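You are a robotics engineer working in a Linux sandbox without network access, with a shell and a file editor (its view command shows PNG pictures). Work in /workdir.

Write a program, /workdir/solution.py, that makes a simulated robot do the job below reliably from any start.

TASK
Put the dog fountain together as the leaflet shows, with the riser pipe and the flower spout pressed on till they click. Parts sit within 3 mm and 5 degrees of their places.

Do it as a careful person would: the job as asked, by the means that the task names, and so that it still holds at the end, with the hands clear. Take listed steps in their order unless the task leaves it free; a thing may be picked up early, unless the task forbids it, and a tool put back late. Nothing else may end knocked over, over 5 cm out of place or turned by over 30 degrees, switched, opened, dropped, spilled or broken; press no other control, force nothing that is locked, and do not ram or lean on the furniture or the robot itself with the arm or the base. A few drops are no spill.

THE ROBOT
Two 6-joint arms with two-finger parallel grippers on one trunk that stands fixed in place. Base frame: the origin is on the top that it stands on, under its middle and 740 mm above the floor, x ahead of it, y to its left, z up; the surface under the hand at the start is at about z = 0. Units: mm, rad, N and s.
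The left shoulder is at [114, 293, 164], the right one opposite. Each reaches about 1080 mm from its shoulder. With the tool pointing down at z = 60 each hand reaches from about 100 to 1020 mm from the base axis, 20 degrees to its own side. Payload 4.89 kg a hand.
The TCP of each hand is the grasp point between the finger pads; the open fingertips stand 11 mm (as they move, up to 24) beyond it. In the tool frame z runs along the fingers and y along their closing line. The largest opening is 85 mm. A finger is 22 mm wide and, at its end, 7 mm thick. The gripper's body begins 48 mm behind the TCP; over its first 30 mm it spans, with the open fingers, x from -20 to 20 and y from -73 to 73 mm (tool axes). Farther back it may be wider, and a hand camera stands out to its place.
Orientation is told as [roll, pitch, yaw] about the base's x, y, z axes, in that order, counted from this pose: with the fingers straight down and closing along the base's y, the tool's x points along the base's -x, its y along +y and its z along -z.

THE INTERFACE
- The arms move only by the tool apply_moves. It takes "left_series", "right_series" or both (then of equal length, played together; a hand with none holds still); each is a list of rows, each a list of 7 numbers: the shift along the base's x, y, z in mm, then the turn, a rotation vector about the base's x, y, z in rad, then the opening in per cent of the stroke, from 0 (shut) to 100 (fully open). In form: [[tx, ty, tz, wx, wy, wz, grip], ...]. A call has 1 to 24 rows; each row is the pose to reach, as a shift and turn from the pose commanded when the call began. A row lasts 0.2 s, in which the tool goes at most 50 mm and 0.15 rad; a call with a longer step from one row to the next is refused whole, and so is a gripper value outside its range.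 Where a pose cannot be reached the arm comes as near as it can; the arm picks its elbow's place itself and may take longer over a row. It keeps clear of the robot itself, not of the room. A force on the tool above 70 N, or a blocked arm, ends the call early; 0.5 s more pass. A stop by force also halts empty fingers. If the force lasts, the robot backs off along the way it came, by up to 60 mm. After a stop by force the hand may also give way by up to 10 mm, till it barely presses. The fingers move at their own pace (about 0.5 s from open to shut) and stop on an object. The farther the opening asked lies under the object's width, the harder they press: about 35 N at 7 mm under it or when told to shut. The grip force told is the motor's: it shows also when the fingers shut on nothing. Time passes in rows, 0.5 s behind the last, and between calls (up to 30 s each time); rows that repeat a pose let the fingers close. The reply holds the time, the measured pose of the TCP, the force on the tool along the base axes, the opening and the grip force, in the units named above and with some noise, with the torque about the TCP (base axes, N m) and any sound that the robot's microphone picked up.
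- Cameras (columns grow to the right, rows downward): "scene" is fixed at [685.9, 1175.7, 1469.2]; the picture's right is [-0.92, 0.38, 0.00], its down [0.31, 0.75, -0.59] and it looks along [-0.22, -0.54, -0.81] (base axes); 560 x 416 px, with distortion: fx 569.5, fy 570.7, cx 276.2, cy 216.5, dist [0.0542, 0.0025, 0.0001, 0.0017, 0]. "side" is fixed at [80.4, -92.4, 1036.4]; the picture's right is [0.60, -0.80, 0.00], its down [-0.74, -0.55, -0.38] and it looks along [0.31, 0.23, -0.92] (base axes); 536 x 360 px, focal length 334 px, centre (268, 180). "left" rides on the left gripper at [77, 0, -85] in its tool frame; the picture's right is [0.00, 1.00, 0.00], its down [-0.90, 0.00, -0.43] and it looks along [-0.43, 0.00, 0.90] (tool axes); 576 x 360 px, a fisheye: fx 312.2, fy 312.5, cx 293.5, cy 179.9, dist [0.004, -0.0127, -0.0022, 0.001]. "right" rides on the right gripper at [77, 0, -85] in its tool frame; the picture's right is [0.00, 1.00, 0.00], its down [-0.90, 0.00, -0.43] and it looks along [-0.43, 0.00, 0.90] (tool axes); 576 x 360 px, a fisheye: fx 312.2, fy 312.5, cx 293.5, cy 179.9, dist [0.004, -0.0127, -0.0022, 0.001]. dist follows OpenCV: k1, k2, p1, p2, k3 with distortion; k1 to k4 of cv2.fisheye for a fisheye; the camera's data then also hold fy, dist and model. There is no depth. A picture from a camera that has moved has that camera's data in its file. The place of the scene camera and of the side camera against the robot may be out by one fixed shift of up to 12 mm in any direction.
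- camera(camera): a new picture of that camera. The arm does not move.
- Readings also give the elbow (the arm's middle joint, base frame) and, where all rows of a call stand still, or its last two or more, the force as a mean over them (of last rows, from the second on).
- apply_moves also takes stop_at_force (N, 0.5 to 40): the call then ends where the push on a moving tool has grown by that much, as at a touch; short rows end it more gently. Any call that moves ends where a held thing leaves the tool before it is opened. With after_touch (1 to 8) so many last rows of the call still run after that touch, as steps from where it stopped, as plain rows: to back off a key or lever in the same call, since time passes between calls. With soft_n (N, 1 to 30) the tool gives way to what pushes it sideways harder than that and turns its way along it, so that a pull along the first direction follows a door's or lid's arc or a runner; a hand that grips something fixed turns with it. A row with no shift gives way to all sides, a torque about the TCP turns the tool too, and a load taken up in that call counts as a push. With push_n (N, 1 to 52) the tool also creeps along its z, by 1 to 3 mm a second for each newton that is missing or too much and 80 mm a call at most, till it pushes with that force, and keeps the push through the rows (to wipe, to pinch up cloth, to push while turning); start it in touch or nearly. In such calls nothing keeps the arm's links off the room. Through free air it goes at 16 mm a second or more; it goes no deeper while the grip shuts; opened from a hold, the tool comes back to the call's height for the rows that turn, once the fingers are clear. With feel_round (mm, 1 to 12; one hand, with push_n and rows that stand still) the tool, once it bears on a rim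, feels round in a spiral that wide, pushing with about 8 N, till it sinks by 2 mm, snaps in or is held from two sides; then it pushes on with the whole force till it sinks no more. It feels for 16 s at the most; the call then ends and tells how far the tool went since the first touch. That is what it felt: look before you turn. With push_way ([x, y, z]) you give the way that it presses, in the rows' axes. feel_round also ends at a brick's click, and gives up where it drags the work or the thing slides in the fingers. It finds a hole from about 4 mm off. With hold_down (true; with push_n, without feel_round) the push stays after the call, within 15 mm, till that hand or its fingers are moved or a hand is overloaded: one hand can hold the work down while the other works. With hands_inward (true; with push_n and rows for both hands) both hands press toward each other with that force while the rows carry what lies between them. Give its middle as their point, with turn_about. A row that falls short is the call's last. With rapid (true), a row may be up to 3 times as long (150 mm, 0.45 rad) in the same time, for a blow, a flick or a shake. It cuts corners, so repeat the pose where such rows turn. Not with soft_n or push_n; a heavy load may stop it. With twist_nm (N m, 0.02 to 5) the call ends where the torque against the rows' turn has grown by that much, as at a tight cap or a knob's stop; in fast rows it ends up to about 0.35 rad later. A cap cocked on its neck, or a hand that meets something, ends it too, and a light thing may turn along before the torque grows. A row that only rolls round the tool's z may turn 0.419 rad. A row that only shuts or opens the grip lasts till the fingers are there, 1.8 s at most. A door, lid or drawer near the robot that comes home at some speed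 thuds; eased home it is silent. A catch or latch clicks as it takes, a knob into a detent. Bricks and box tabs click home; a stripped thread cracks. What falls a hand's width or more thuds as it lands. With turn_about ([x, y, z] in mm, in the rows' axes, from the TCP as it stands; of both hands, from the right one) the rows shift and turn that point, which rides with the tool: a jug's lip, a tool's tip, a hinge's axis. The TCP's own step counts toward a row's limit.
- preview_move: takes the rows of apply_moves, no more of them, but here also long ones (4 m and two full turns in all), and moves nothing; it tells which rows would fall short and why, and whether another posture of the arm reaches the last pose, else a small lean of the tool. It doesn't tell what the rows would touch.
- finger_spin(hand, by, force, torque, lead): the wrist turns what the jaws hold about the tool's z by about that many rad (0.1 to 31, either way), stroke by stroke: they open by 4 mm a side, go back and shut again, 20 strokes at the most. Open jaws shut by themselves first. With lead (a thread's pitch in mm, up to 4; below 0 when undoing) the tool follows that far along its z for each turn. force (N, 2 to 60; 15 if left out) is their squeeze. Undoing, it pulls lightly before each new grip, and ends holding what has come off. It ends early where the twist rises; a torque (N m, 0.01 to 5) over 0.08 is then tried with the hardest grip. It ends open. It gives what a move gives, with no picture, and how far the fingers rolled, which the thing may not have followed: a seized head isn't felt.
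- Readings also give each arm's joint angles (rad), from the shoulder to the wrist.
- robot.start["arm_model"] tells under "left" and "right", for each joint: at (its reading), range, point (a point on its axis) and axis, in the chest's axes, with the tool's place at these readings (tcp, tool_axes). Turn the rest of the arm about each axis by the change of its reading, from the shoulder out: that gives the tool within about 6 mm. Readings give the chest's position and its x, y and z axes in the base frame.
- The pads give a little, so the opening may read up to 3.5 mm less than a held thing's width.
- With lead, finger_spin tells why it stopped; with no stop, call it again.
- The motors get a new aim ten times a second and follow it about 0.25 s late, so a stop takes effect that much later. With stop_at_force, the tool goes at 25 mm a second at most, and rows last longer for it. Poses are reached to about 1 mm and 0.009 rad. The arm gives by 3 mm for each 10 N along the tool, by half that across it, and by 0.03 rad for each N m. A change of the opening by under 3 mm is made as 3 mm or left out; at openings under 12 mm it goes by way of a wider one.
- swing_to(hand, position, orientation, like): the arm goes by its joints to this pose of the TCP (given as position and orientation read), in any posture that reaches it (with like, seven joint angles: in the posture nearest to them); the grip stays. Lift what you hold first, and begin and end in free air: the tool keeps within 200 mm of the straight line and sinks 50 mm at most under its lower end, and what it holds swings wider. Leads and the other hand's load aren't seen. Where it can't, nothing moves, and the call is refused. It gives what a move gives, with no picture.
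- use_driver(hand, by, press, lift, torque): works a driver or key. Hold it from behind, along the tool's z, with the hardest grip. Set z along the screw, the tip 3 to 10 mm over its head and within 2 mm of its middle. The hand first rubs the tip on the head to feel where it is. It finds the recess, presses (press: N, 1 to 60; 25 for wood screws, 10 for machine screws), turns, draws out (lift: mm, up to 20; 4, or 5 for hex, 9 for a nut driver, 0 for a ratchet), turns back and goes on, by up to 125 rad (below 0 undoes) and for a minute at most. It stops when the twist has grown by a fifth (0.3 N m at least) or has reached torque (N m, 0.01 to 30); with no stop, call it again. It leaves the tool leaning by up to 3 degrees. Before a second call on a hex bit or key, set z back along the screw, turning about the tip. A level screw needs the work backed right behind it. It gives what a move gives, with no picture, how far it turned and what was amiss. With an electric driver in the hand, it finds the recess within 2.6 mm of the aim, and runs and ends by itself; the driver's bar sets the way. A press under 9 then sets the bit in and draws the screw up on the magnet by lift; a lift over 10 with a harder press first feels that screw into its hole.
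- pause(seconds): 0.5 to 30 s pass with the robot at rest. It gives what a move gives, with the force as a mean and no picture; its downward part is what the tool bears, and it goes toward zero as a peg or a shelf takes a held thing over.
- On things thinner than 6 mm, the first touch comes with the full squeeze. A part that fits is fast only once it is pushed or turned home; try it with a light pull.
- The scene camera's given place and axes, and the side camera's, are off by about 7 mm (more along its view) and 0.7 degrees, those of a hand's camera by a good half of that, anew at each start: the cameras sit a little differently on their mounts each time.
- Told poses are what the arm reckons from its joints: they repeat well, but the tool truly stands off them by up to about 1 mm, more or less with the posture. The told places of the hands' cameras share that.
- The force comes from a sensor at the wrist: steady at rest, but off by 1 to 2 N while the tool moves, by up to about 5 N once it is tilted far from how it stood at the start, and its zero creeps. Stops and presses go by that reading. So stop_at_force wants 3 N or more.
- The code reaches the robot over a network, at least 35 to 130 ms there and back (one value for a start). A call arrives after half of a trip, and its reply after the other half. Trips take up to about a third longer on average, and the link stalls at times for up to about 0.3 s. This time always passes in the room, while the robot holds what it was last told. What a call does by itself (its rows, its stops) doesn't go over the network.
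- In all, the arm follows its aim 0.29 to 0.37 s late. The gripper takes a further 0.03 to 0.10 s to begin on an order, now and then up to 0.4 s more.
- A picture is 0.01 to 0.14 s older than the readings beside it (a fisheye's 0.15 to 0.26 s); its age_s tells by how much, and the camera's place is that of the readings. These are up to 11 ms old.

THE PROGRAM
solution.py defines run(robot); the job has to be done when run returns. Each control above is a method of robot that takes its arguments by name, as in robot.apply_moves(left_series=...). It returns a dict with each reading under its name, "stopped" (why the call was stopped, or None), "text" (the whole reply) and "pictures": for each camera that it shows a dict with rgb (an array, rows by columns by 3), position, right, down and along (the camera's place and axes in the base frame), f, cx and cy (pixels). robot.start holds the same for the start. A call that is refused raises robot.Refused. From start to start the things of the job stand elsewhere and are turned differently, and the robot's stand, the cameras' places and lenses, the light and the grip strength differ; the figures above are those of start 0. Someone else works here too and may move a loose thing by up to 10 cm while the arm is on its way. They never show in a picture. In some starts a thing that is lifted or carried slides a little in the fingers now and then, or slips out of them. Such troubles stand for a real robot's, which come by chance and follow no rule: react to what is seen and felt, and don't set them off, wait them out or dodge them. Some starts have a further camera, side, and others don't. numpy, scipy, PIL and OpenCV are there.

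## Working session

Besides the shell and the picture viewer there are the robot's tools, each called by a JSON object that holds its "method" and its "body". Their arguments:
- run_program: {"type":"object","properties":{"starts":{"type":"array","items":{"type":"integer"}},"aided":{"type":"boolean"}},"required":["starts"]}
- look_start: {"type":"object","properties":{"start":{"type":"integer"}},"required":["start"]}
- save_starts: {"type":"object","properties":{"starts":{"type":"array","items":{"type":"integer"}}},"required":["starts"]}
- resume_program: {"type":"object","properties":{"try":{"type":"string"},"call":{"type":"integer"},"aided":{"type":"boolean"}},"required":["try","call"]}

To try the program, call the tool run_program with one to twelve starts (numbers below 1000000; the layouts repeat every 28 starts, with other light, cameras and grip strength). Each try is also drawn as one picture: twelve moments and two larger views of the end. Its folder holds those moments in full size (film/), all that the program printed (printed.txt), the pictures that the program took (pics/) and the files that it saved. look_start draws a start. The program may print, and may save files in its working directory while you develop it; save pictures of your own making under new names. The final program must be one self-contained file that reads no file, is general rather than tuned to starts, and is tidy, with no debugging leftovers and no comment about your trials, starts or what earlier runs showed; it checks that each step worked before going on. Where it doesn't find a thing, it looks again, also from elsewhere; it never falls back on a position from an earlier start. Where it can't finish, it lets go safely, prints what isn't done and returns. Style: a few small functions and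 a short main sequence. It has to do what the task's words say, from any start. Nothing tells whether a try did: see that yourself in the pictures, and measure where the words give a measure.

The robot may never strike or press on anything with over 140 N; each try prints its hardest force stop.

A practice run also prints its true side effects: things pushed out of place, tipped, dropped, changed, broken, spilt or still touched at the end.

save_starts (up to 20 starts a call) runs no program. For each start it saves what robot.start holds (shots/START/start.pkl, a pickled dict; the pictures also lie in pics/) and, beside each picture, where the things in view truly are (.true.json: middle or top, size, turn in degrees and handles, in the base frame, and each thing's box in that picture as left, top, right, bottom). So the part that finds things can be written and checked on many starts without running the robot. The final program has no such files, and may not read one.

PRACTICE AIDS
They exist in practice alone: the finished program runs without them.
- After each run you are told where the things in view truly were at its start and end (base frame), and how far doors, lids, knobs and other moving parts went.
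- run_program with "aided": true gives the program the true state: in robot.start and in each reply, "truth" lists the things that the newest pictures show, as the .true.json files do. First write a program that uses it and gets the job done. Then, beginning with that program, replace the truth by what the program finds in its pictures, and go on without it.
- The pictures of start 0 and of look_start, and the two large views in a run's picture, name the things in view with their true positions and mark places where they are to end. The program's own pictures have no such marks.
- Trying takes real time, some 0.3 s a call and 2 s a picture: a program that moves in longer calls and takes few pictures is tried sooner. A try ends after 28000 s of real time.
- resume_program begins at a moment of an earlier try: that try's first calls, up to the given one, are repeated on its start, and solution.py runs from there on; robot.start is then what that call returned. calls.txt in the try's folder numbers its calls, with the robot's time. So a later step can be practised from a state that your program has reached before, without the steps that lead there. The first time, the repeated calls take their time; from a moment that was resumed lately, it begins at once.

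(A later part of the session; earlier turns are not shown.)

```bash
cd /workdir/dev; cat > /tmp/pv2.py <<'E'
import sys,glob
from PIL import Image,ImageDraw
fs=sorted(glob.glob(f'/workdir/runs/{sys.argv[1]}/pics/*.png')); fs=[f for f in fs if '/000_' not in f]
fs=fs[16:]
W=8; w,h=240,150; M=Image.new('RGB',(w*W,h*((len(fs)+W-1)//W)))
for i,f in enumerate(fs):
    m=Image.open(f).rotate(180).resize((w,h)); ImageDraw.Draw(m).text((3,3),f.split('/')[-1],fill='yellow'); M.paste(m,(w*(i%W),h*(i//W)))
M.save(sys.argv[2])
E
for s in 1013 1015 1019 1023; do python /tmp/pv2.py 050_start$s /tmp/m$s.png; done
```

```text
(no output)
```

View /tmp/m1023.png

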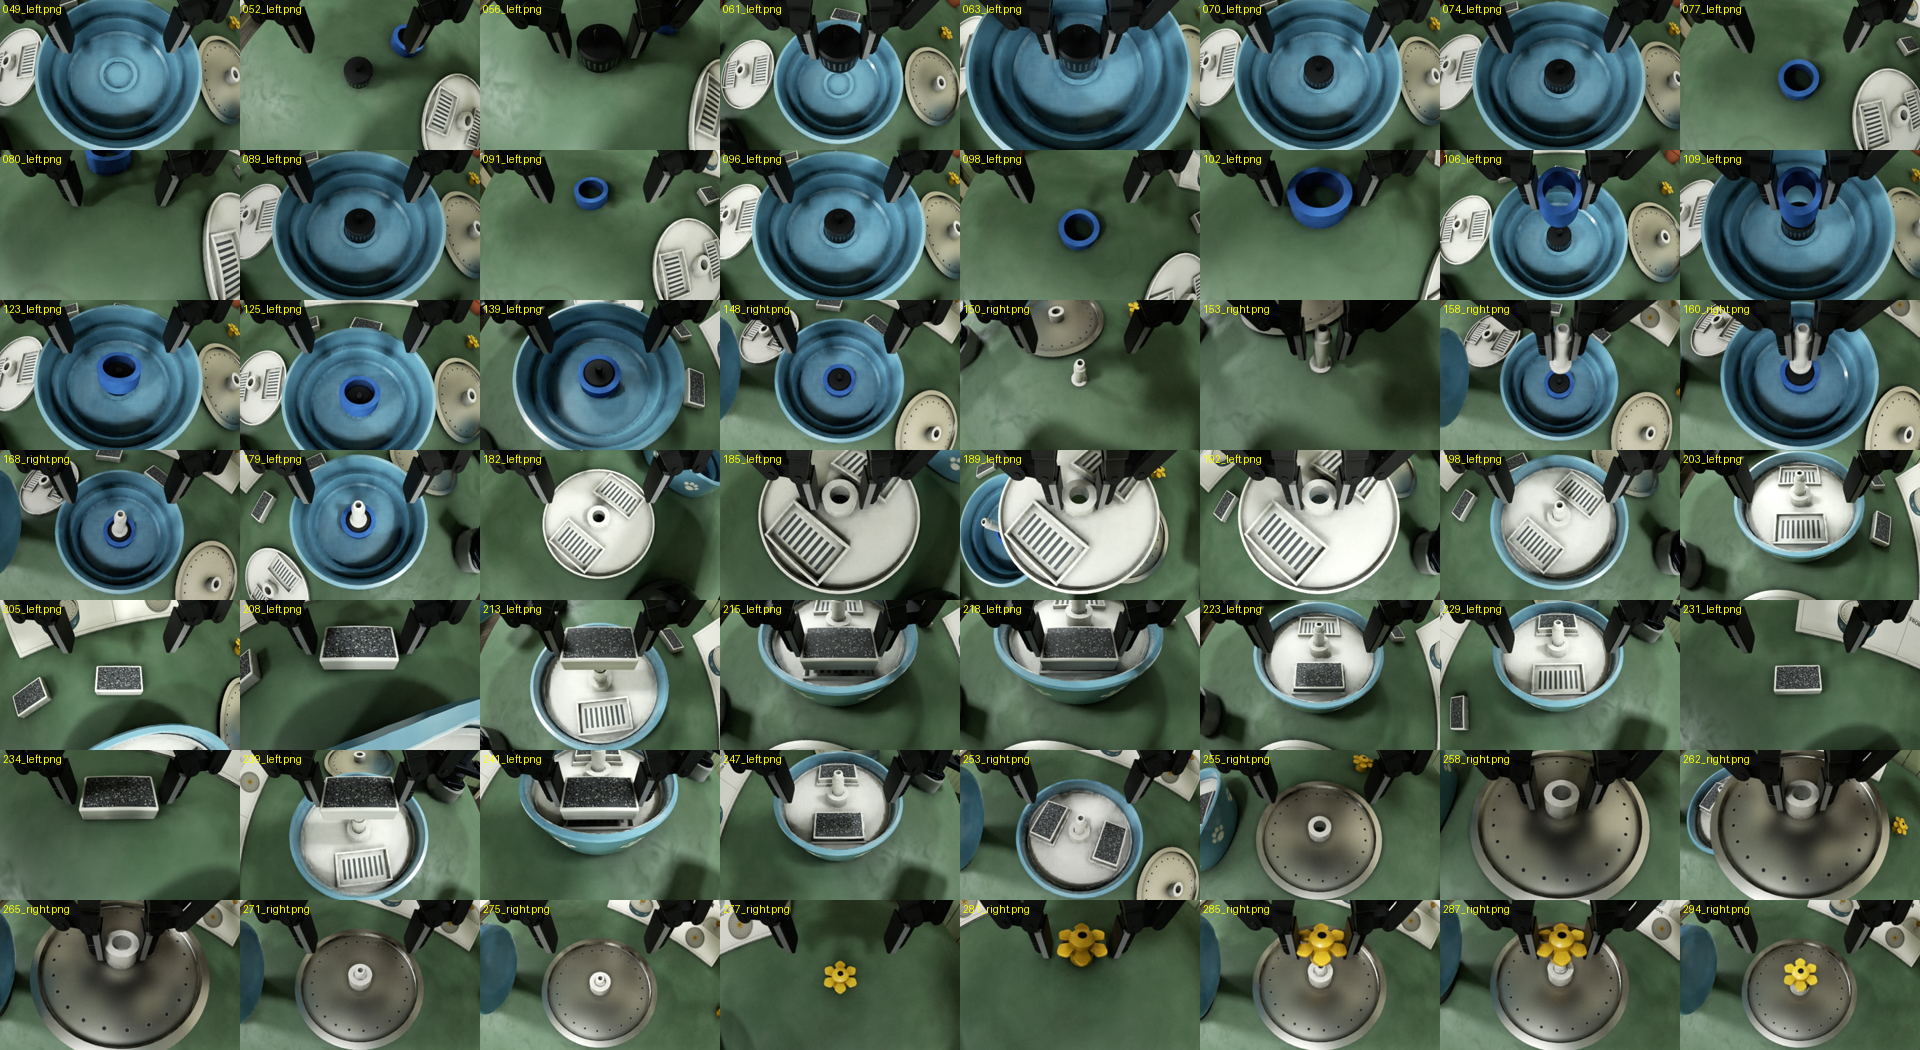

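View /tmp/m1015.png

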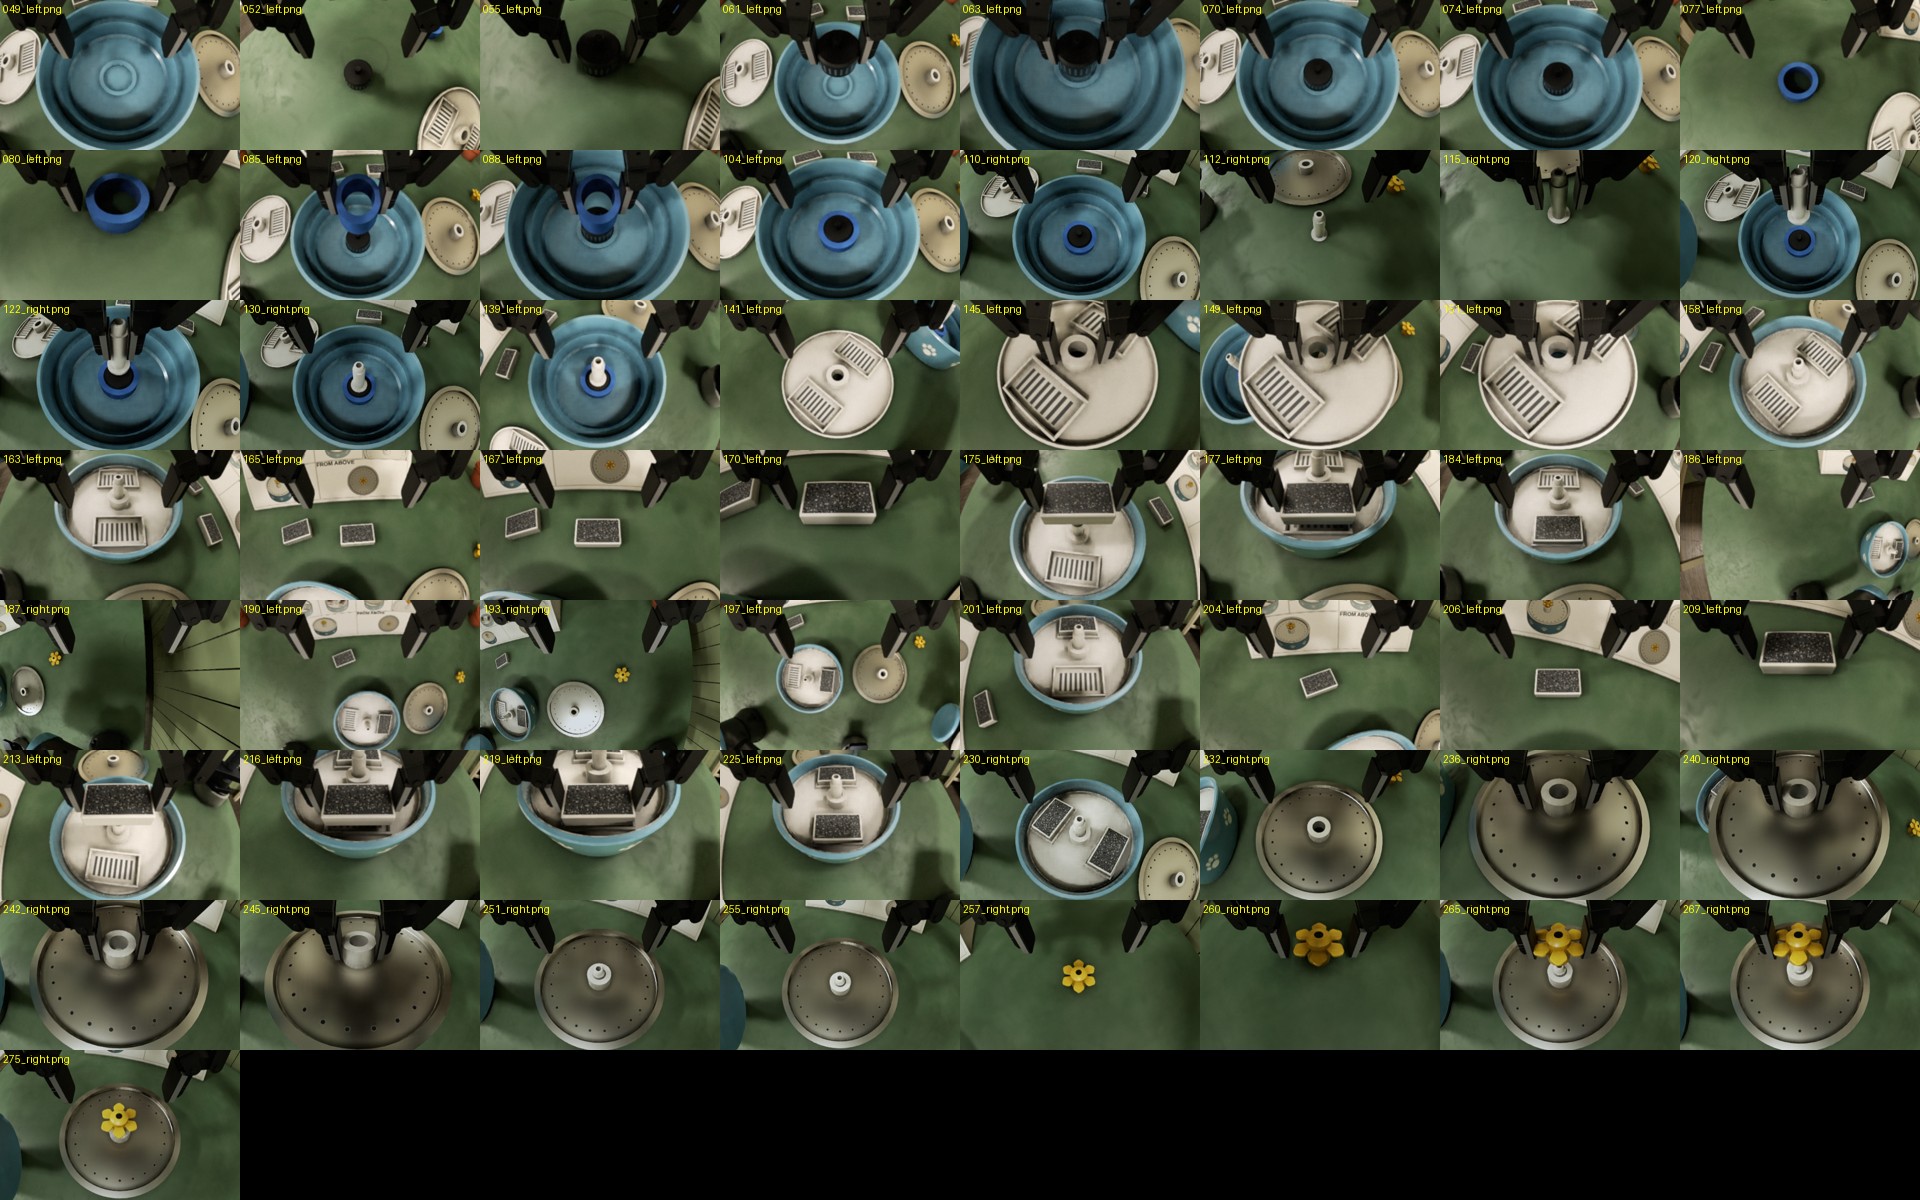

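View /tmp/m1019.png

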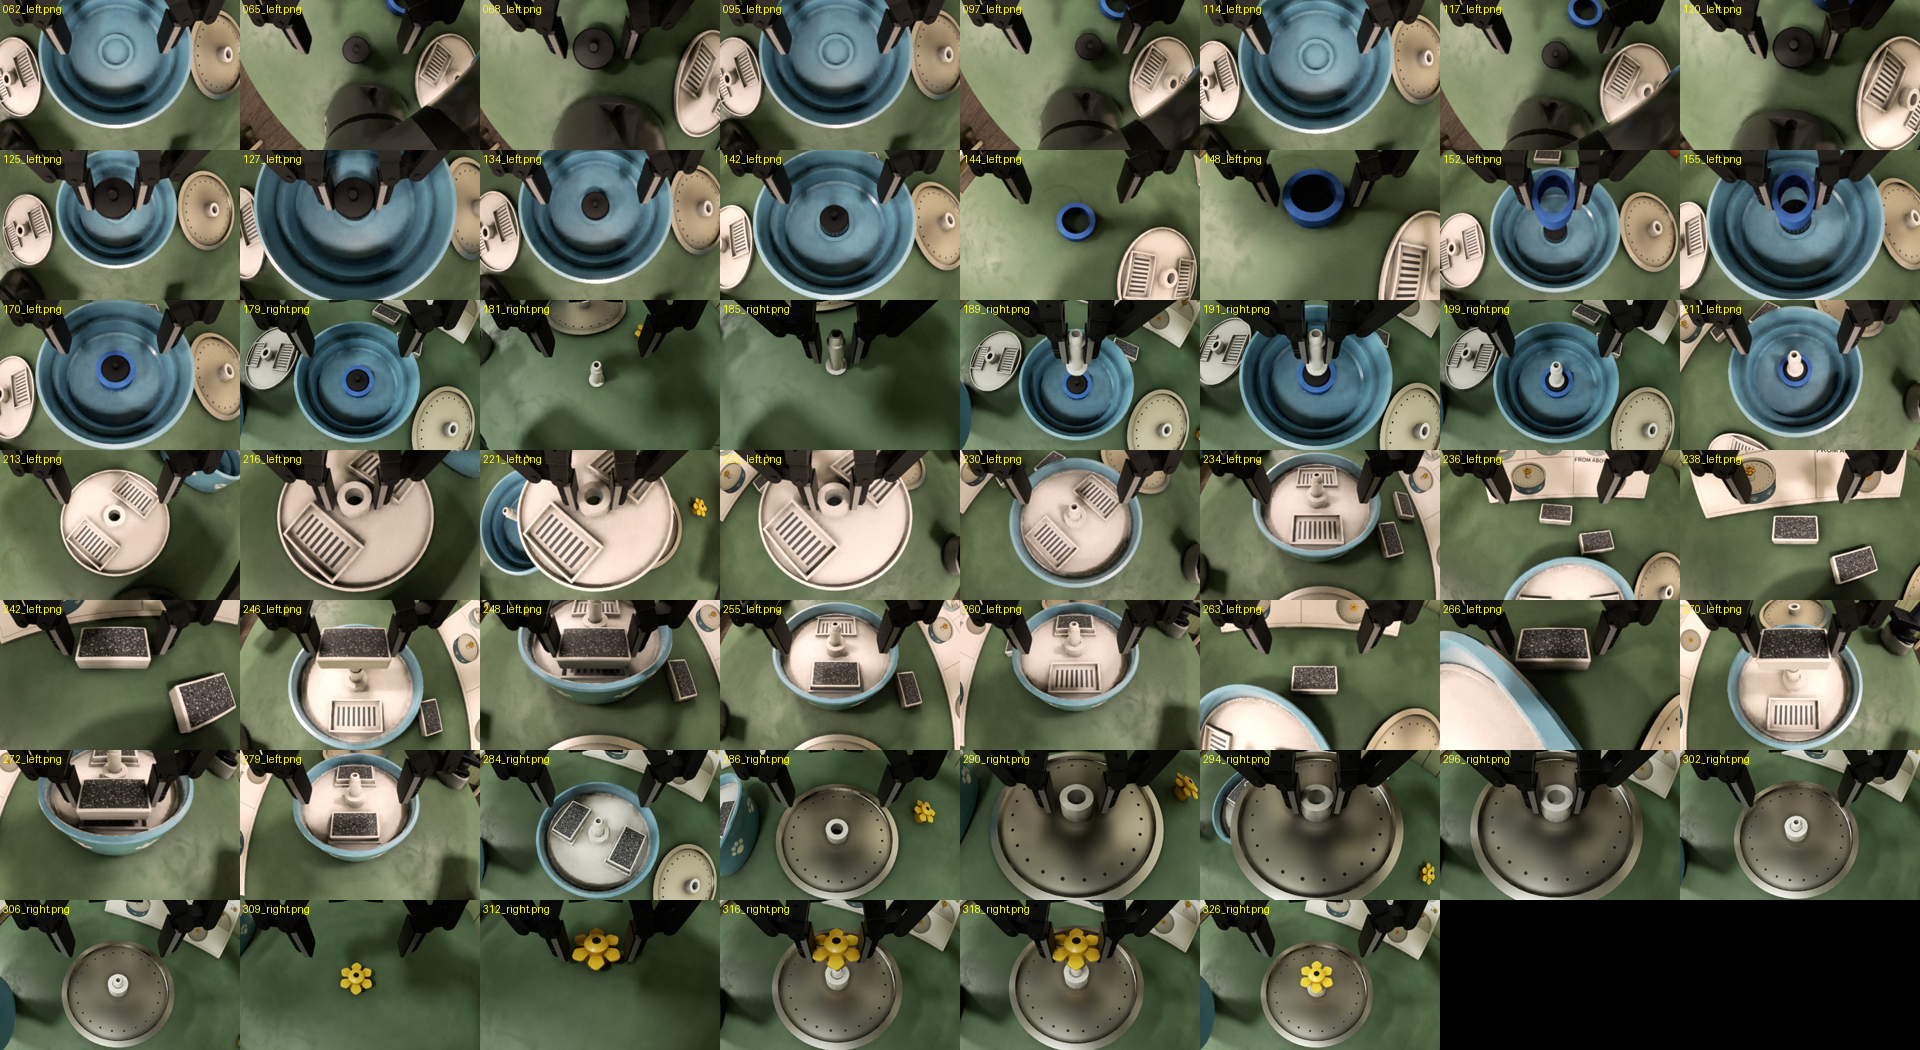

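View /tmp/m1013.png

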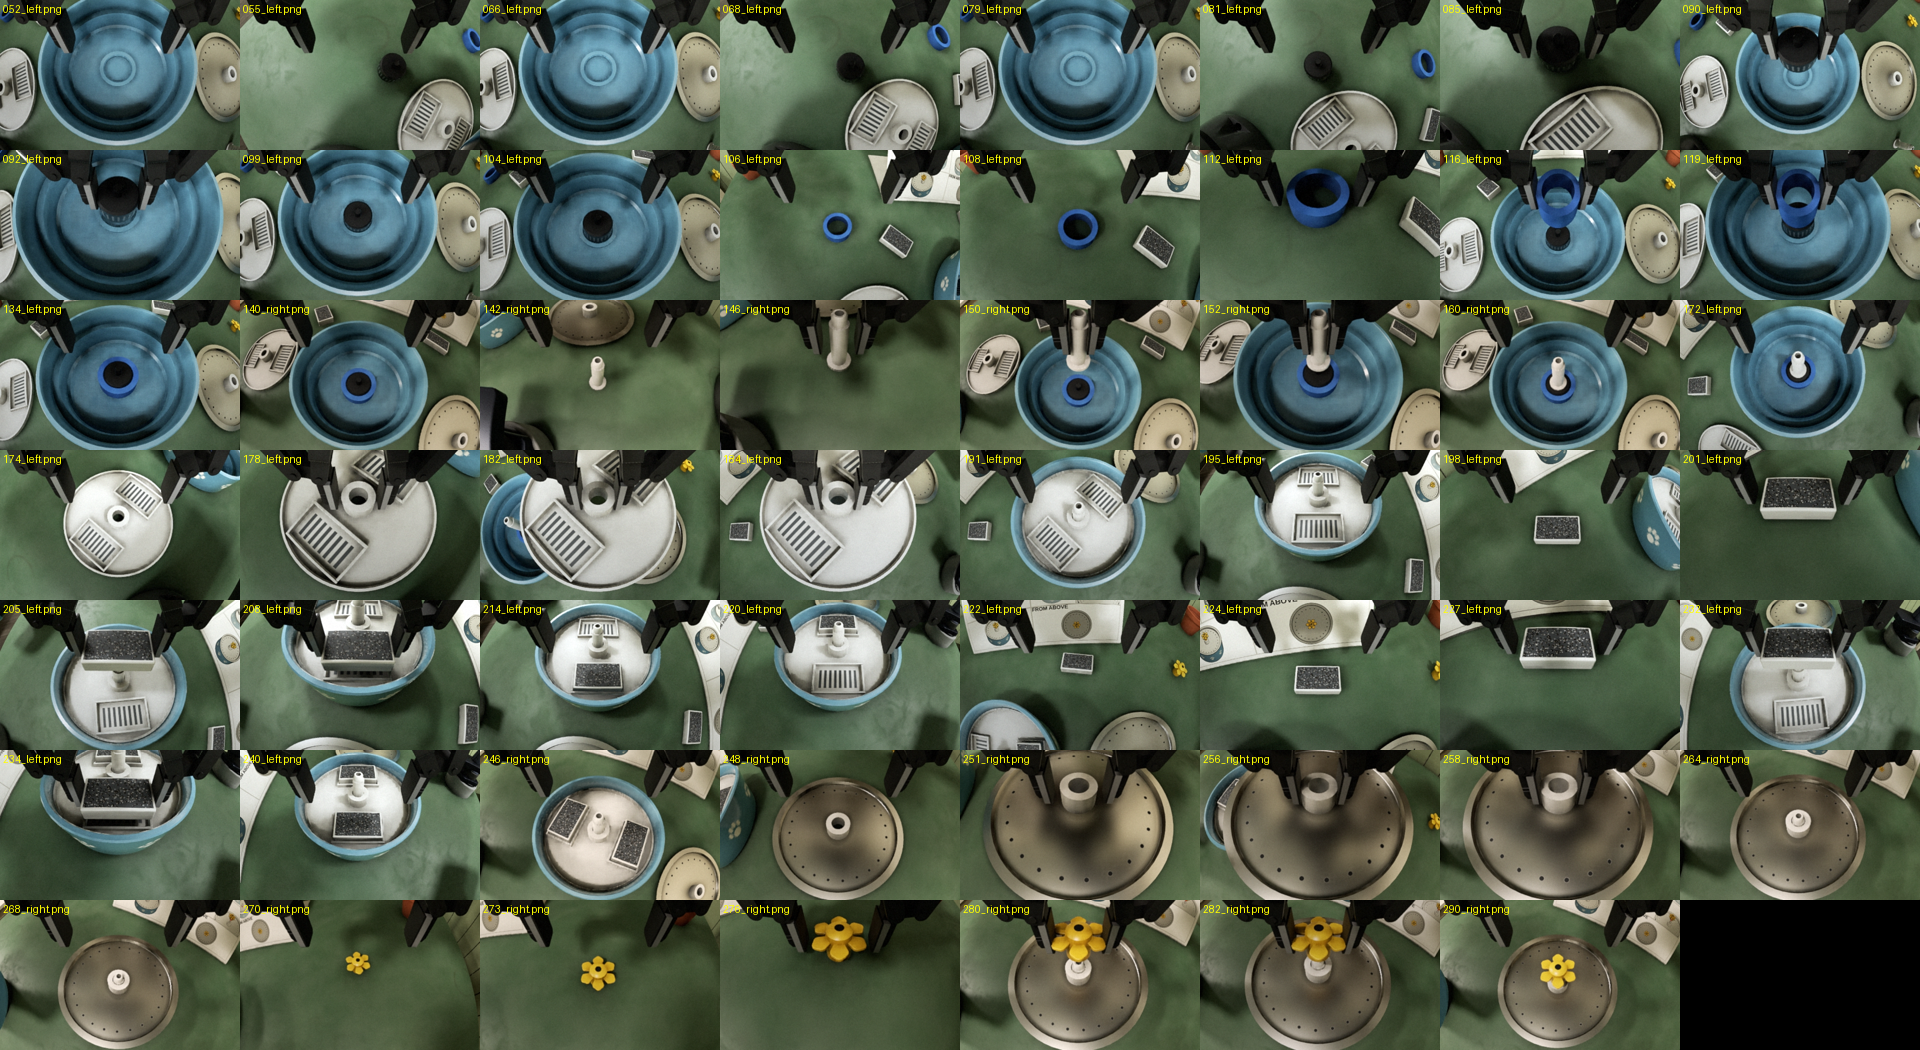

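{"method": "run_program", "body": {"starts": [1025,1026,1027,1028,1029,1030,1031,1032,1033,1034,1035,1036]}}

```text
start 1025: the program ran to its end; ended at 381 s after 237 calls; force stops 0; side effects: none; picture: runs/051_start1025/film.png
truly, at the start (base frame, mm): fountain basin middle [297.0, 136.0, 39.0], turned -94.0 degrees; cordless pump middle [138.0, 548.0, 21.0], turned -56.0 degrees; foam sleeve middle [468.0, 552.0, 11.0], turned -55.0 degrees; filter plate middle [255.0, 374.0, 11.0], turned -76.0 degrees; carbon filter middle [426.0, 339.0, 9.0], turned -14.0 degrees; carbon filter middle [450.0, 72.0, 9.0], turned 6.0 degrees; drinking dish middle [296.0, -95.0, 11.0], turned -93.0 degrees; riser pipe middle [152.0, -213.0, 33.0], turned 163.0 degrees; flower spout middle [357.0, -250.0, 17.0], turned -152.0 degrees; leaflet middle [622.0, 249.0, 133.0], turned -80.0 degrees; clay flowerpot middle [665.0, 730.0, 44.0], turned 180.0 degrees
truly, at the end (base frame, mm): fountain basin middle [297.0, 136.0, 39.0], turned -94.0 degrees; cordless pump middle [298.0, 137.0, 30.0], turned -118.0 degrees; foam sleeve middle [297.0, 137.0, 26.0], turned -48.0 degrees; filter plate middle [297.0, 136.0, 56.0], turned -93.0 degrees; carbon filter middle [301.0, 187.0, 57.0], turned -93.0 degrees; carbon filter middle [295.0, 84.0, 57.0], turned 87.0 degrees; drinking dish middle [298.0, 137.0, 81.0], turned -65.0 degrees; riser pipe middle [298.0, 137.0, 72.0], turned 124.0 degrees; flower spout middle [298.0, 137.0, 112.0], turned -154.0 degrees; leaflet middle [622.0, 249.0, 133.0], turned -80.0 degrees; clay flowerpot middle [675.0, -410.0, 44.0], turned 180.0 degrees

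start 1026: the program ran to its end; ended at 382 s after 230 calls; force stops 0; side effects: none; picture: runs/051_start1026/film.png
truly, at the start (base frame, mm): fountain basin middle [257.0, 133.0, 39.0], turned -89.0 degrees; cordless pump middle [185.0, 559.0, 21.0], turned -75.0 degrees; foam sleeve middle [455.0, 527.0, 11.0], turned -119.0 degrees; filter plate middle [291.0, 372.0, 11.0], turned -78.0 degrees; carbon filter middle [422.0, 206.0, 9.0], turned -36.0 degrees; carbon filter middle [369.0, -44.0, 9.0], turned -3.0 degrees; drinking dish middle [205.0, -93.0, 11.0], turned -96.0 degrees; riser pipe middle [134.0, -233.0, 33.0], turned 179.0 degrees; flower spout middle [316.0, -281.0, 17.0], turned -175.0 degrees; leaflet middle [639.0, 39.0, 133.0], turned -98.0 degrees; clay flowerpot middle [665.0, 730.0, 44.0], turned -180.0 degrees; clay flowerpot middle [675.0, -410.0, 44.0], turned -180.0 degrees
truly, at the end (base frame, mm): fountain basin middle [257.0, 133.0, 39.0], turned -89.0 degrees; foam sleeve middle [257.0, 133.0, 26.0], turned -117.0 degrees; filter plate middle [258.0, 133.0, 56.0], turned -88.0 degrees; carbon filter middle [260.0, 82.0, 57.0], turned 92.0 degrees; carbon filter middle [255.0, 185.0, 57.0], turned -88.0 degrees; drinking dish middle [258.0, 133.0, 81.0], turned -68.0 degrees; riser pipe middle [258.0, 133.0, 72.0], turned 141.0 degrees; flower spout middle [258.0, 133.0, 112.0], turned -149.0 degrees; clay flowerpot middle [675.0, -410.0, 44.0], turned -180.0 degrees

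start 1027: the program ran to its end; ended at 425 s after 246 calls; force stops 0; side effects: none; picture: runs/051_start1027/film.png
truly, at the start (base frame, mm): fountain basin middle [293.0, 145.0, 39.0], turned -88.0 degrees; cordless pump middle [201.0, 570.0, 21.0], turned -77.0 degrees; foam sleeve middle [298.0, 584.0, 11.0], turned -72.0 degrees; filter plate middle [288.0, 381.0, 11.0], turned -83.0 degrees; carbon filter middle [448.0, 275.0, 9.0], turned 3.0 degrees; carbon filter middle [460.0, 26.0, 9.0], turned 31.0 degrees; drinking dish middle [282.0, -79.0, 11.0], turned -91.0 degrees; riser pipe middle [188.0, -219.0, 33.0], turned 155.0 degrees; flower spout middle [331.0, -286.0, 17.0], turned -147.0 degrees; leaflet middle [631.0, 235.0, 133.0], turned -94.0 degrees; clay flowerpot middle [665.0, 730.0, 44.0], turned -180.0 degrees
truly, at the end (base frame, mm): fountain basin middle [293.0, 145.0, 39.0], turned -88.0 degrees; cordless pump middle [294.0, 146.0, 30.0], turned -156.0 degrees; foam sleeve middle [294.0, 145.0, 26.0], turned -76.0 degrees; filter plate middle [294.0, 145.0, 56.0], turned -89.0 degrees; carbon filter middle [293.0, 197.0, 57.0], turned -89.0 degrees; carbon filter middle [295.0, 93.0, 57.0], turned 91.0 degrees; drinking dish middle [294.0, 145.0, 81.0], turned -62.0 degrees; riser pipe middle [294.0, 146.0, 72.0], turned 134.0 degrees; flower spout middle [294.0, 146.0, 112.0], turned -89.0 degrees; leaflet middle [631.0, 235.0, 133.0], turned -94.0 degrees; clay flowerpot middle [675.0, -410.0, 44.0], turned -180.0 degrees

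start 1028: the program ran to its end; ended at 412 s after 268 calls; force stops 0; side effects: none; picture: runs/051_start1028/film.png
truly, at the start (base frame, mm): fountain basin middle [296.0, 102.0, 39.0], turned -89.0 degrees; cordless pump middle [277.0, 527.0, 21.0], turned -106.0 degrees; foam sleeve middle [467.0, 491.0, 11.0], turned -86.0 degrees; filter plate middle [261.0, 347.0, 11.0], turned -89.0 degrees; carbon filter middle [405.0, 263.0, 9.0], turned 5.0 degrees; carbon filter middle [457.0, 45.0, 9.0], turned 40.0 degrees; drinking dish middle [210.0, -130.0, 11.0], turned -79.0 degrees; riser pipe middle [159.0, -294.0, 33.0], turned 159.0 degrees; flower spout middle [480.0, -218.0, 17.0], turned 144.0 degrees; leaflet middle [630.0, 91.0, 133.0], turned -89.0 degrees; clay flowerpot middle [665.0, 680.0, 44.0], turned 180.0 degrees
truly, at the end (base frame, mm): fountain basin middle [296.0, 102.0, 39.0], turned -89.0 degrees; cordless pump middle [297.0, 102.0, 30.0], turned -172.0 degrees; foam sleeve middle [297.0, 101.0, 26.0], turned -84.0 degrees; filter plate middle [297.0, 101.0, 56.0], turned -88.0 degrees; carbon filter middle [296.0, 152.0, 57.0], turned -89.0 degrees; carbon filter middle [299.0, 48.0, 57.0], turned 92.0 degrees; drinking dish middle [297.0, 102.0, 81.0], turned -49.0 degrees; riser pipe middle [297.0, 102.0, 72.0], turned 137.0 degrees; flower spout middle [297.0, 102.0, 112.0], turned 152.0 degrees; clay flowerpot middle [675.0, -460.0, 44.0], turned 180.0 degrees

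start 1029: the program ran to its end; ended at 368 s after 223 calls; force stops 0; side effects: none; picture: runs/051_start1029/film.png
truly, at the start (base frame, mm): fountain basin middle [279.0, 138.0, 39.0], turned -88.0 degrees; cordless pump middle [264.0, 584.0, 21.0], turned -75.0 degrees; foam sleeve middle [427.0, 502.0, 11.0], turned -89.0 degrees; filter plate middle [273.0, 387.0, 11.0], turned -83.0 degrees; carbon filter middle [436.0, 291.0, 9.0], turned 29.0 degrees; carbon filter middle [433.0, 154.0, 9.0], turned 2.0 degrees; drinking dish middle [298.0, -90.0, 11.0], turned -92.0 degrees; riser pipe middle [353.0, -244.0, 33.0], turned -151.0 degrees; flower spout middle [456.0, -202.0, 17.0], turned 150.0 degrees; leaflet middle [627.0, 280.0, 133.0], turned -77.0 degrees; clay flowerpot middle [665.0, 730.0, 44.0], turned 180.0 degrees
truly, at the end (base frame, mm): fountain basin middle [279.0, 138.0, 39.0], turned -88.0 degrees; cordless pump middle [280.0, 138.0, 30.0], turned -140.0 degrees; foam sleeve middle [280.0, 138.0, 26.0], turned -77.0 degrees; filter plate middle [280.0, 138.0, 56.0], turned -88.0 degrees; carbon filter middle [282.0, 86.0, 57.0], turned 93.0 degrees; carbon filter middle [278.0, 190.0, 57.0], turned -88.0 degrees; drinking dish middle [279.0, 138.0, 81.0], turned -64.0 degrees; riser pipe middle [280.0, 138.0, 72.0], turned -127.0 degrees; flower spout middle [280.0, 138.0, 112.0], turned -148.0 degrees; leaflet middle [627.0, 280.0, 133.0], turned -77.0 degrees; clay flowerpot middle [675.0, -410.0, 44.0], turned 180.0 degrees

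start 1030: the program ran to its end; ended at 404 s after 250 calls; force stops 0; side effects: none; picture: runs/051_start1030/film.png
truly, at the start (base frame, mm): fountain basin middle [248.0, 140.0, 39.0], turned -98.0 degrees; cordless pump middle [282.0, 563.0, 21.0], turned -82.0 degrees; foam sleeve middle [483.0, 491.0, 11.0], turned -121.0 degrees; filter plate middle [295.0, 385.0, 11.0], turned -70.0 degrees; carbon filter middle [506.0, 154.0, 9.0], turned 35.0 degrees; carbon filter middle [469.0, 51.0, 9.0], turned 20.0 degrees; drinking dish middle [287.0, -91.0, 11.0], turned -93.0 degrees; riser pipe middle [286.0, -248.0, 33.0], turned 142.0 degrees; flower spout middle [431.0, -271.0, 17.0], turned 148.0 degrees; clay flowerpot middle [675.0, -410.0, 44.0], turned 180.0 degrees; leaflet middle [662.0, 236.0, 133.0], turned -90.0 degrees; clay flowerpot middle [665.0, 730.0, 44.0], turned 180.0 degrees
truly, at the end (base frame, mm): fountain basin middle [331.0, 114.0, 39.0], turned -94.0 degrees; cordless pump middle [331.0, 114.0, 30.0], turned -150.0 degrees; foam sleeve middle [332.0, 114.0, 26.0], turned -128.0 degrees; filter plate middle [332.0, 113.0, 56.0], turned -93.0 degrees; carbon filter middle [329.0, 61.0, 57.0], turned 88.0 degrees; carbon filter middle [335.0, 165.0, 57.0], turned -93.0 degrees; drinking dish middle [332.0, 114.0, 81.0], turned -64.0 degrees; riser pipe middle [331.0, 114.0, 72.0], turned 171.0 degrees; flower spout middle [331.0, 114.0, 112.0], turned 147.0 degrees; clay flowerpot middle [675.0, -410.0, 44.0], turned 180.0 degrees; leaflet middle [662.0, 236.0, 133.0], turned -90.0 degrees

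start 1031: the program ran to its end; ended at 428 s after 275 calls; force stops 0; side effects: none; picture: runs/051_start1031/film.png
truly, at the start (base frame, mm): fountain basin middle [247.0, 144.0, 39.0], turned -98.0 degrees; cordless pump middle [238.0, 548.0, 21.0], turned -108.0 degrees; foam sleeve middle [335.0, 544.0, 11.0], turned -84.0 degrees; filter plate middle [288.0, 384.0, 11.0], turned -73.0 degrees; carbon filter middle [443.0, 241.0, 9.0], turned 9.0 degrees; carbon filter middle [440.0, -42.0, 9.0], turned -28.0 degrees; drinking dish middle [247.0, -90.0, 11.0], turned -89.0 degrees; riser pipe middle [304.0, -259.0, 33.0], turned 178.0 degrees; flower spout middle [426.0, -273.0, 17.0], turned 179.0 degrees; leaflet middle [595.0, 267.0, 133.0], turned -90.0 degrees; clay flowerpot middle [665.0, 730.0, 44.0], turned 180.0 degrees
truly, at the end (base frame, mm): fountain basin middle [164.0, 135.0, 39.0], turned -104.0 degrees; cordless pump middle [164.0, 136.0, 30.0], turned -168.0 degrees; foam sleeve middle [165.0, 135.0, 26.0], turned -78.0 degrees; filter plate middle [165.0, 135.0, 56.0], turned -104.0 degrees; carbon filter middle [151.0, 84.0, 57.0], turned 76.0 degrees; carbon filter middle [178.0, 185.0, 57.0], turned -105.0 degrees; drinking dish middle [164.0, 136.0, 81.0], turned -59.0 degrees; riser pipe middle [164.0, 136.0, 72.0], turned 175.0 degrees; flower spout middle [164.0, 136.0, 112.0], turned -165.0 degrees; leaflet middle [595.0, 267.0, 133.0], turned -90.0 degrees; clay flowerpot middle [675.0, -410.0, 44.0], turned 180.0 degrees

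start 1032: the program ran to its end; ended at 377 s after 233 calls; force stops 0; side effects: none; picture: runs/051_start1032/film.png
truly, at the start (base frame, mm): fountain basin middle [252.0, 91.0, 39.0], turned -89.0 degrees; cordless pump middle [249.0, 535.0, 21.0], turned -105.0 degrees; foam sleeve middle [473.0, 418.0, 11.0], turned -121.0 degrees; filter plate middle [294.0, 335.0, 11.0], turned -95.0 degrees; carbon filter middle [432.0, 102.0, 9.0], turned 4.0 degrees; carbon filter middle [390.0, -119.0, 9.0], turned 26.0 degrees; drinking dish middle [190.0, -137.0, 11.0], turned -95.0 degrees; riser pipe middle [155.0, -301.0, 33.0], turned 166.0 degrees; flower spout middle [459.0, -289.0, 17.0], turned 179.0 degrees; leaflet middle [637.0, 39.0, 133.0], turned -99.0 degrees
truly, at the end (base frame, mm): fountain basin middle [252.0, 91.0, 39.0], turned -89.0 degrees; cordless pump middle [253.0, 91.0, 30.0], turned -148.0 degrees; foam sleeve middle [253.0, 91.0, 26.0], turned -123.0 degrees; filter plate middle [253.0, 91.0, 56.0], turned -89.0 degrees; carbon filter middle [254.0, 38.0, 57.0], turned 92.0 degrees; carbon filter middle [252.0, 143.0, 57.0], turned -88.0 degrees; drinking dish middle [253.0, 91.0, 81.0], turned -66.0 degrees; riser pipe middle [253.0, 91.0, 72.0], turned 143.0 degrees; flower spout middle [253.0, 91.0, 112.0], turned -148.0 degrees; clay flowerpot middle [675.0, -460.0, 44.0], turned 180.0 degrees

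start 1033: the program ran to its end; ended at 405 s after 245 calls; force stops 0; side effects: none; picture: runs/051_start1033/film.png
truly, at the start (base frame, mm): fountain basin middle [253.0, 150.0, 39.0], turned -92.0 degrees; cordless pump middle [279.0, 534.0, 21.0], turned -88.0 degrees; foam sleeve middle [476.0, 508.0, 11.0], turned -61.0 degrees; filter plate middle [272.0, 377.0, 11.0], turned -78.0 degrees; carbon filter middle [435.0, 182.0, 9.0], turned -36.0 degrees; carbon filter middle [433.0, 5.0, 9.0], turned -19.0 degrees; drinking dish middle [246.0, -80.0, 11.0], turned -97.0 degrees; riser pipe middle [217.0, -225.0, 33.0], turned -149.0 degrees; flower spout middle [411.0, -259.0, 17.0], turned 161.0 degrees; leaflet middle [614.0, 93.0, 133.0], turned -85.0 degrees
truly, at the end (base frame, mm): fountain basin middle [253.0, 150.0, 39.0], turned -92.0 degrees; cordless pump middle [253.0, 150.0, 30.0], turned -152.0 degrees; foam sleeve middle [253.0, 149.0, 26.0], turned -59.0 degrees; filter plate middle [254.0, 150.0, 56.0], turned -92.0 degrees; carbon filter middle [251.0, 97.0, 57.0], turned 88.0 degrees; carbon filter middle [256.0, 202.0, 57.0], turned -92.0 degrees; drinking dish middle [253.0, 150.0, 81.0], turned -68.0 degrees; riser pipe middle [253.0, 150.0, 72.0], turned -172.0 degrees; flower spout middle [253.0, 150.0, 112.0], turned -152.0 degrees; clay flowerpot middle [675.0, -410.0, 44.0], turned -180.0 degrees

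start 1034: the program ran to its end; ended at 412 s after 254 calls; force stops 0; side effects: none; picture: runs/051_start1034/film.png
truly, at the start (base frame, mm): fountain basin middle [261.0, 95.0, 39.0], turned -93.0 degrees; cordless pump middle [244.0, 504.0, 21.0], turned -84.0 degrees; foam sleeve middle [404.0, 516.0, 11.0], turned -95.0 degrees; filter plate middle [260.0, 339.0, 11.0], turned -77.0 degrees; carbon filter middle [410.0, 277.0, 9.0], turned -12.0 degrees; carbon filter middle [431.0, -75.0, 9.0], turned 13.0 degrees; drinking dish middle [286.0, -128.0, 11.0], turned -88.0 degrees; riser pipe middle [151.0, -293.0, 33.0], turned -149.0 degrees; flower spout middle [487.0, -191.0, 17.0], turned 145.0 degrees; leaflet middle [597.0, 203.0, 133.0], turned -87.0 degrees
truly, at the end (base frame, mm): fountain basin middle [261.0, 95.0, 39.0], turned -93.0 degrees; foam sleeve middle [261.0, 96.0, 26.0], turned -107.0 degrees; filter plate middle [261.0, 96.0, 56.0], turned -92.0 degrees; carbon filter middle [262.0, 148.0, 57.0], turned -92.0 degrees; carbon filter middle [259.0, 45.0, 57.0], turned 88.0 degrees; drinking dish middle [262.0, 96.0, 81.0], turned -60.0 degrees; riser pipe middle [262.0, 96.0, 72.0], turned -172.0 degrees; flower spout middle [262.0, 96.0, 112.0], turned -153.0 degrees; clay flowerpot middle [675.0, -460.0, 44.0], turned -180.0 degrees; leaflet middle [597.0, 203.0, 133.0], turned -87.0 degrees

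start 1035: the program ran to its end; ended at 387 s after 225 calls; force stops 0; side effects: none; picture: runs/051_start1035/film.png
truly, at the start (base frame, mm): fountain basin middle [260.0, 134.0, 39.0], turned -95.0 degrees; cordless pump middle [281.0, 570.0, 21.0], turned -74.0 degrees; foam sleeve middle [426.0, 525.0, 11.0], turned -98.0 degrees; filter plate middle [264.0, 391.0, 11.0], turned -78.0 degrees; carbon filter middle [423.0, 216.0, 9.0], turned -19.0 degrees; carbon filter middle [438.0, 77.0, 9.0], turned -4.0 degrees; drinking dish middle [299.0, -92.0, 11.0], turned -87.0 degrees; riser pipe middle [346.0, -233.0, 33.0], turned -163.0 degrees; flower spout middle [461.0, -246.0, 17.0], turned -172.0 degrees; clay flowerpot middle [665.0, 730.0, 44.0], turned 180.0 degrees; leaflet middle [623.0, 222.0, 133.0], turned -103.0 degrees
truly, at the end (base frame, mm): fountain basin middle [260.0, 134.0, 39.0], turned -95.0 degrees; cordless pump middle [260.0, 135.0, 30.0], turned -130.0 degrees; foam sleeve middle [260.0, 134.0, 26.0], turned -105.0 degrees; filter plate middle [259.0, 135.0, 56.0], turned -95.0 degrees; carbon filter middle [254.0, 84.0, 57.0], turned 86.0 degrees; carbon filter middle [263.0, 187.0, 57.0], turned -95.0 degrees; drinking dish middle [260.0, 135.0, 81.0], turned -58.0 degrees; riser pipe middle [260.0, 135.0, 72.0], turned -133.0 degrees; flower spout middle [260.0, 135.0, 112.0], turned -154.0 degrees; leaflet middle [623.0, 222.0, 133.0], turned -103.0 degrees; clay flowerpot middle [675.0, -410.0, 44.0], turned 180.0 degrees

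start 1036: the program ran to its end; ended at 375 s after 225 calls; force stops 0; side effects: none; picture: runs/051_start1036/film.png
truly, at the start (base frame, mm): fountain basin middle [298.0, 142.0, 39.0], turned -91.0 degrees; cordless pump middle [284.0, 578.0, 21.0], turned -66.0 degrees; foam sleeve middle [403.0, 575.0, 11.0], turned -102.0 degrees; filter plate middle [295.0, 385.0, 11.0], turned -70.0 degrees; carbon filter middle [481.0, 182.0, 9.0], turned 8.0 degrees; carbon filter middle [452.0, -31.0, 9.0], turned 23.0 degrees; drinking dish middle [298.0, -91.0, 11.0], turned -90.0 degrees; riser pipe middle [375.0, -235.0, 33.0], turned 145.0 degrees; flower spout middle [477.0, -250.0, 17.0], turned -145.0 degrees; leaflet middle [639.0, 125.0, 133.0], turned -93.0 degrees; clay flowerpot middle [675.0, -410.0, 44.0], turned 180.0 degrees
truly, at the end (base frame, mm): fountain basin middle [298.0, 142.0, 39.0], turned -91.0 degrees; cordless pump middle [298.0, 143.0, 30.0], turned -101.0 degrees; foam sleeve middle [298.0, 143.0, 26.0], turned -107.0 degrees; filter plate middle [298.0, 143.0, 56.0], turned -90.0 degrees; carbon filter middle [298.0, 194.0, 57.0], turned -90.0 degrees; carbon filter middle [298.0, 90.0, 57.0], turned 90.0 degrees; drinking dish middle [298.0, 142.0, 81.0], turned -61.0 degrees; riser pipe middle [298.0, 143.0, 72.0], turned 179.0 degrees; flower spout middle [298.0, 143.0, 112.0], turned -91.0 degrees; clay flowerpot middle [675.0, -410.0, 44.0], turned 180.0 degrees
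```

```bash
cd /workdir/runs; sed -n 28,66p 050_start1019/calls.txt | tr '\n' ';'
```

```text
28 48.7 s apply_moves;29 48.8 s camera;30 50.5 s apply_moves;31 50.5 s camera;32 53.6 s apply_moves;33 53.6 s camera;34 83.7 s preview_move;35 83.8 s preview_move;36 83.8 s preview_move;37 83.9 s preview_move;38 83.9 s preview_move;39 84.0 s preview_move;40 84.0 s preview_move;41 84.1 s preview_move;42 84.1 s preview_move;43 84.2 s preview_move;44 84.2 s preview_move;45 84.3 s preview_move;46 84.4 s preview_move;47 84.4 s preview_move;48 84.5 s preview_move;49 84.5 s preview_move;50 84.6 s preview_move;51 84.6 s preview_move;52 88.1 s apply_moves;53 88.1 s camera;54 93.4 s apply_moves;55 93.5 s camera;56 94.8 s apply_moves;57 98.3 s apply_moves;58 98.3 s camera;59 99.8 s apply_moves;60 101.2 s apply_moves;61 102.7 s apply_moves;62 104.1 s apply_moves;63 105.6 s apply_moves;64 105.6 s preview_move;65 105.7 s preview_move;66 105.7 s preview_move;
```

```bash
cd /workdir/runs; for d in 051_*; do echo $d calls $(wc -l < $d/calls.txt) pics $(ls $d/pics/*.png | wc -l) printed: $(cat $d/printed.txt | head -3); done; cat > /tmp/pv2.py <<'E'
import sys,glob
from PIL import Image,ImageDraw
fs=sorted(glob.glob(f'/workdir/runs/{sys.argv[1]}/pics/*.png')); fs=[f for f in fs if '/000_' not in f]
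fs=fs[16:]
W=9; w,h=176,110; M=Image.new('RGB',(w*W,h*((len(fs)+W-1)//W)))
for i,f in enumerate(fs):
    m=Image.open(f).rotate(180).resize((w,h)); ImageDraw.Draw(m).text((3,3),f.split('/')[-1][:5],fill='yellow'); M.paste(m,(w*(i%W),h*(i//W)))
M.save(sys.argv[2])
E
for s in 1027 1028 1030 1031 1033 1034; do python /tmp/pv2.py 051_start$s /tmp/m$s.png; done
```

```text
051_start1025 calls 237 pics 70 printed:
051_start1026 calls 230 pics 70 printed:
051_start1027 calls 246 pics 75 printed:
051_start1028 calls 268 pics 78 printed:
051_start1029 calls 223 pics 69 printed:
051_start1030 calls 250 pics 81 printed:
051_start1031 calls 275 pics 78 printed:
051_start1032 calls 233 pics 70 printed:
051_start1033 calls 245 pics 74 printed:
051_start1034 calls 254 pics 76 printed:
051_start1035 calls 225 pics 70 printed:
051_start1036 calls 225 pics 71 printed:
```

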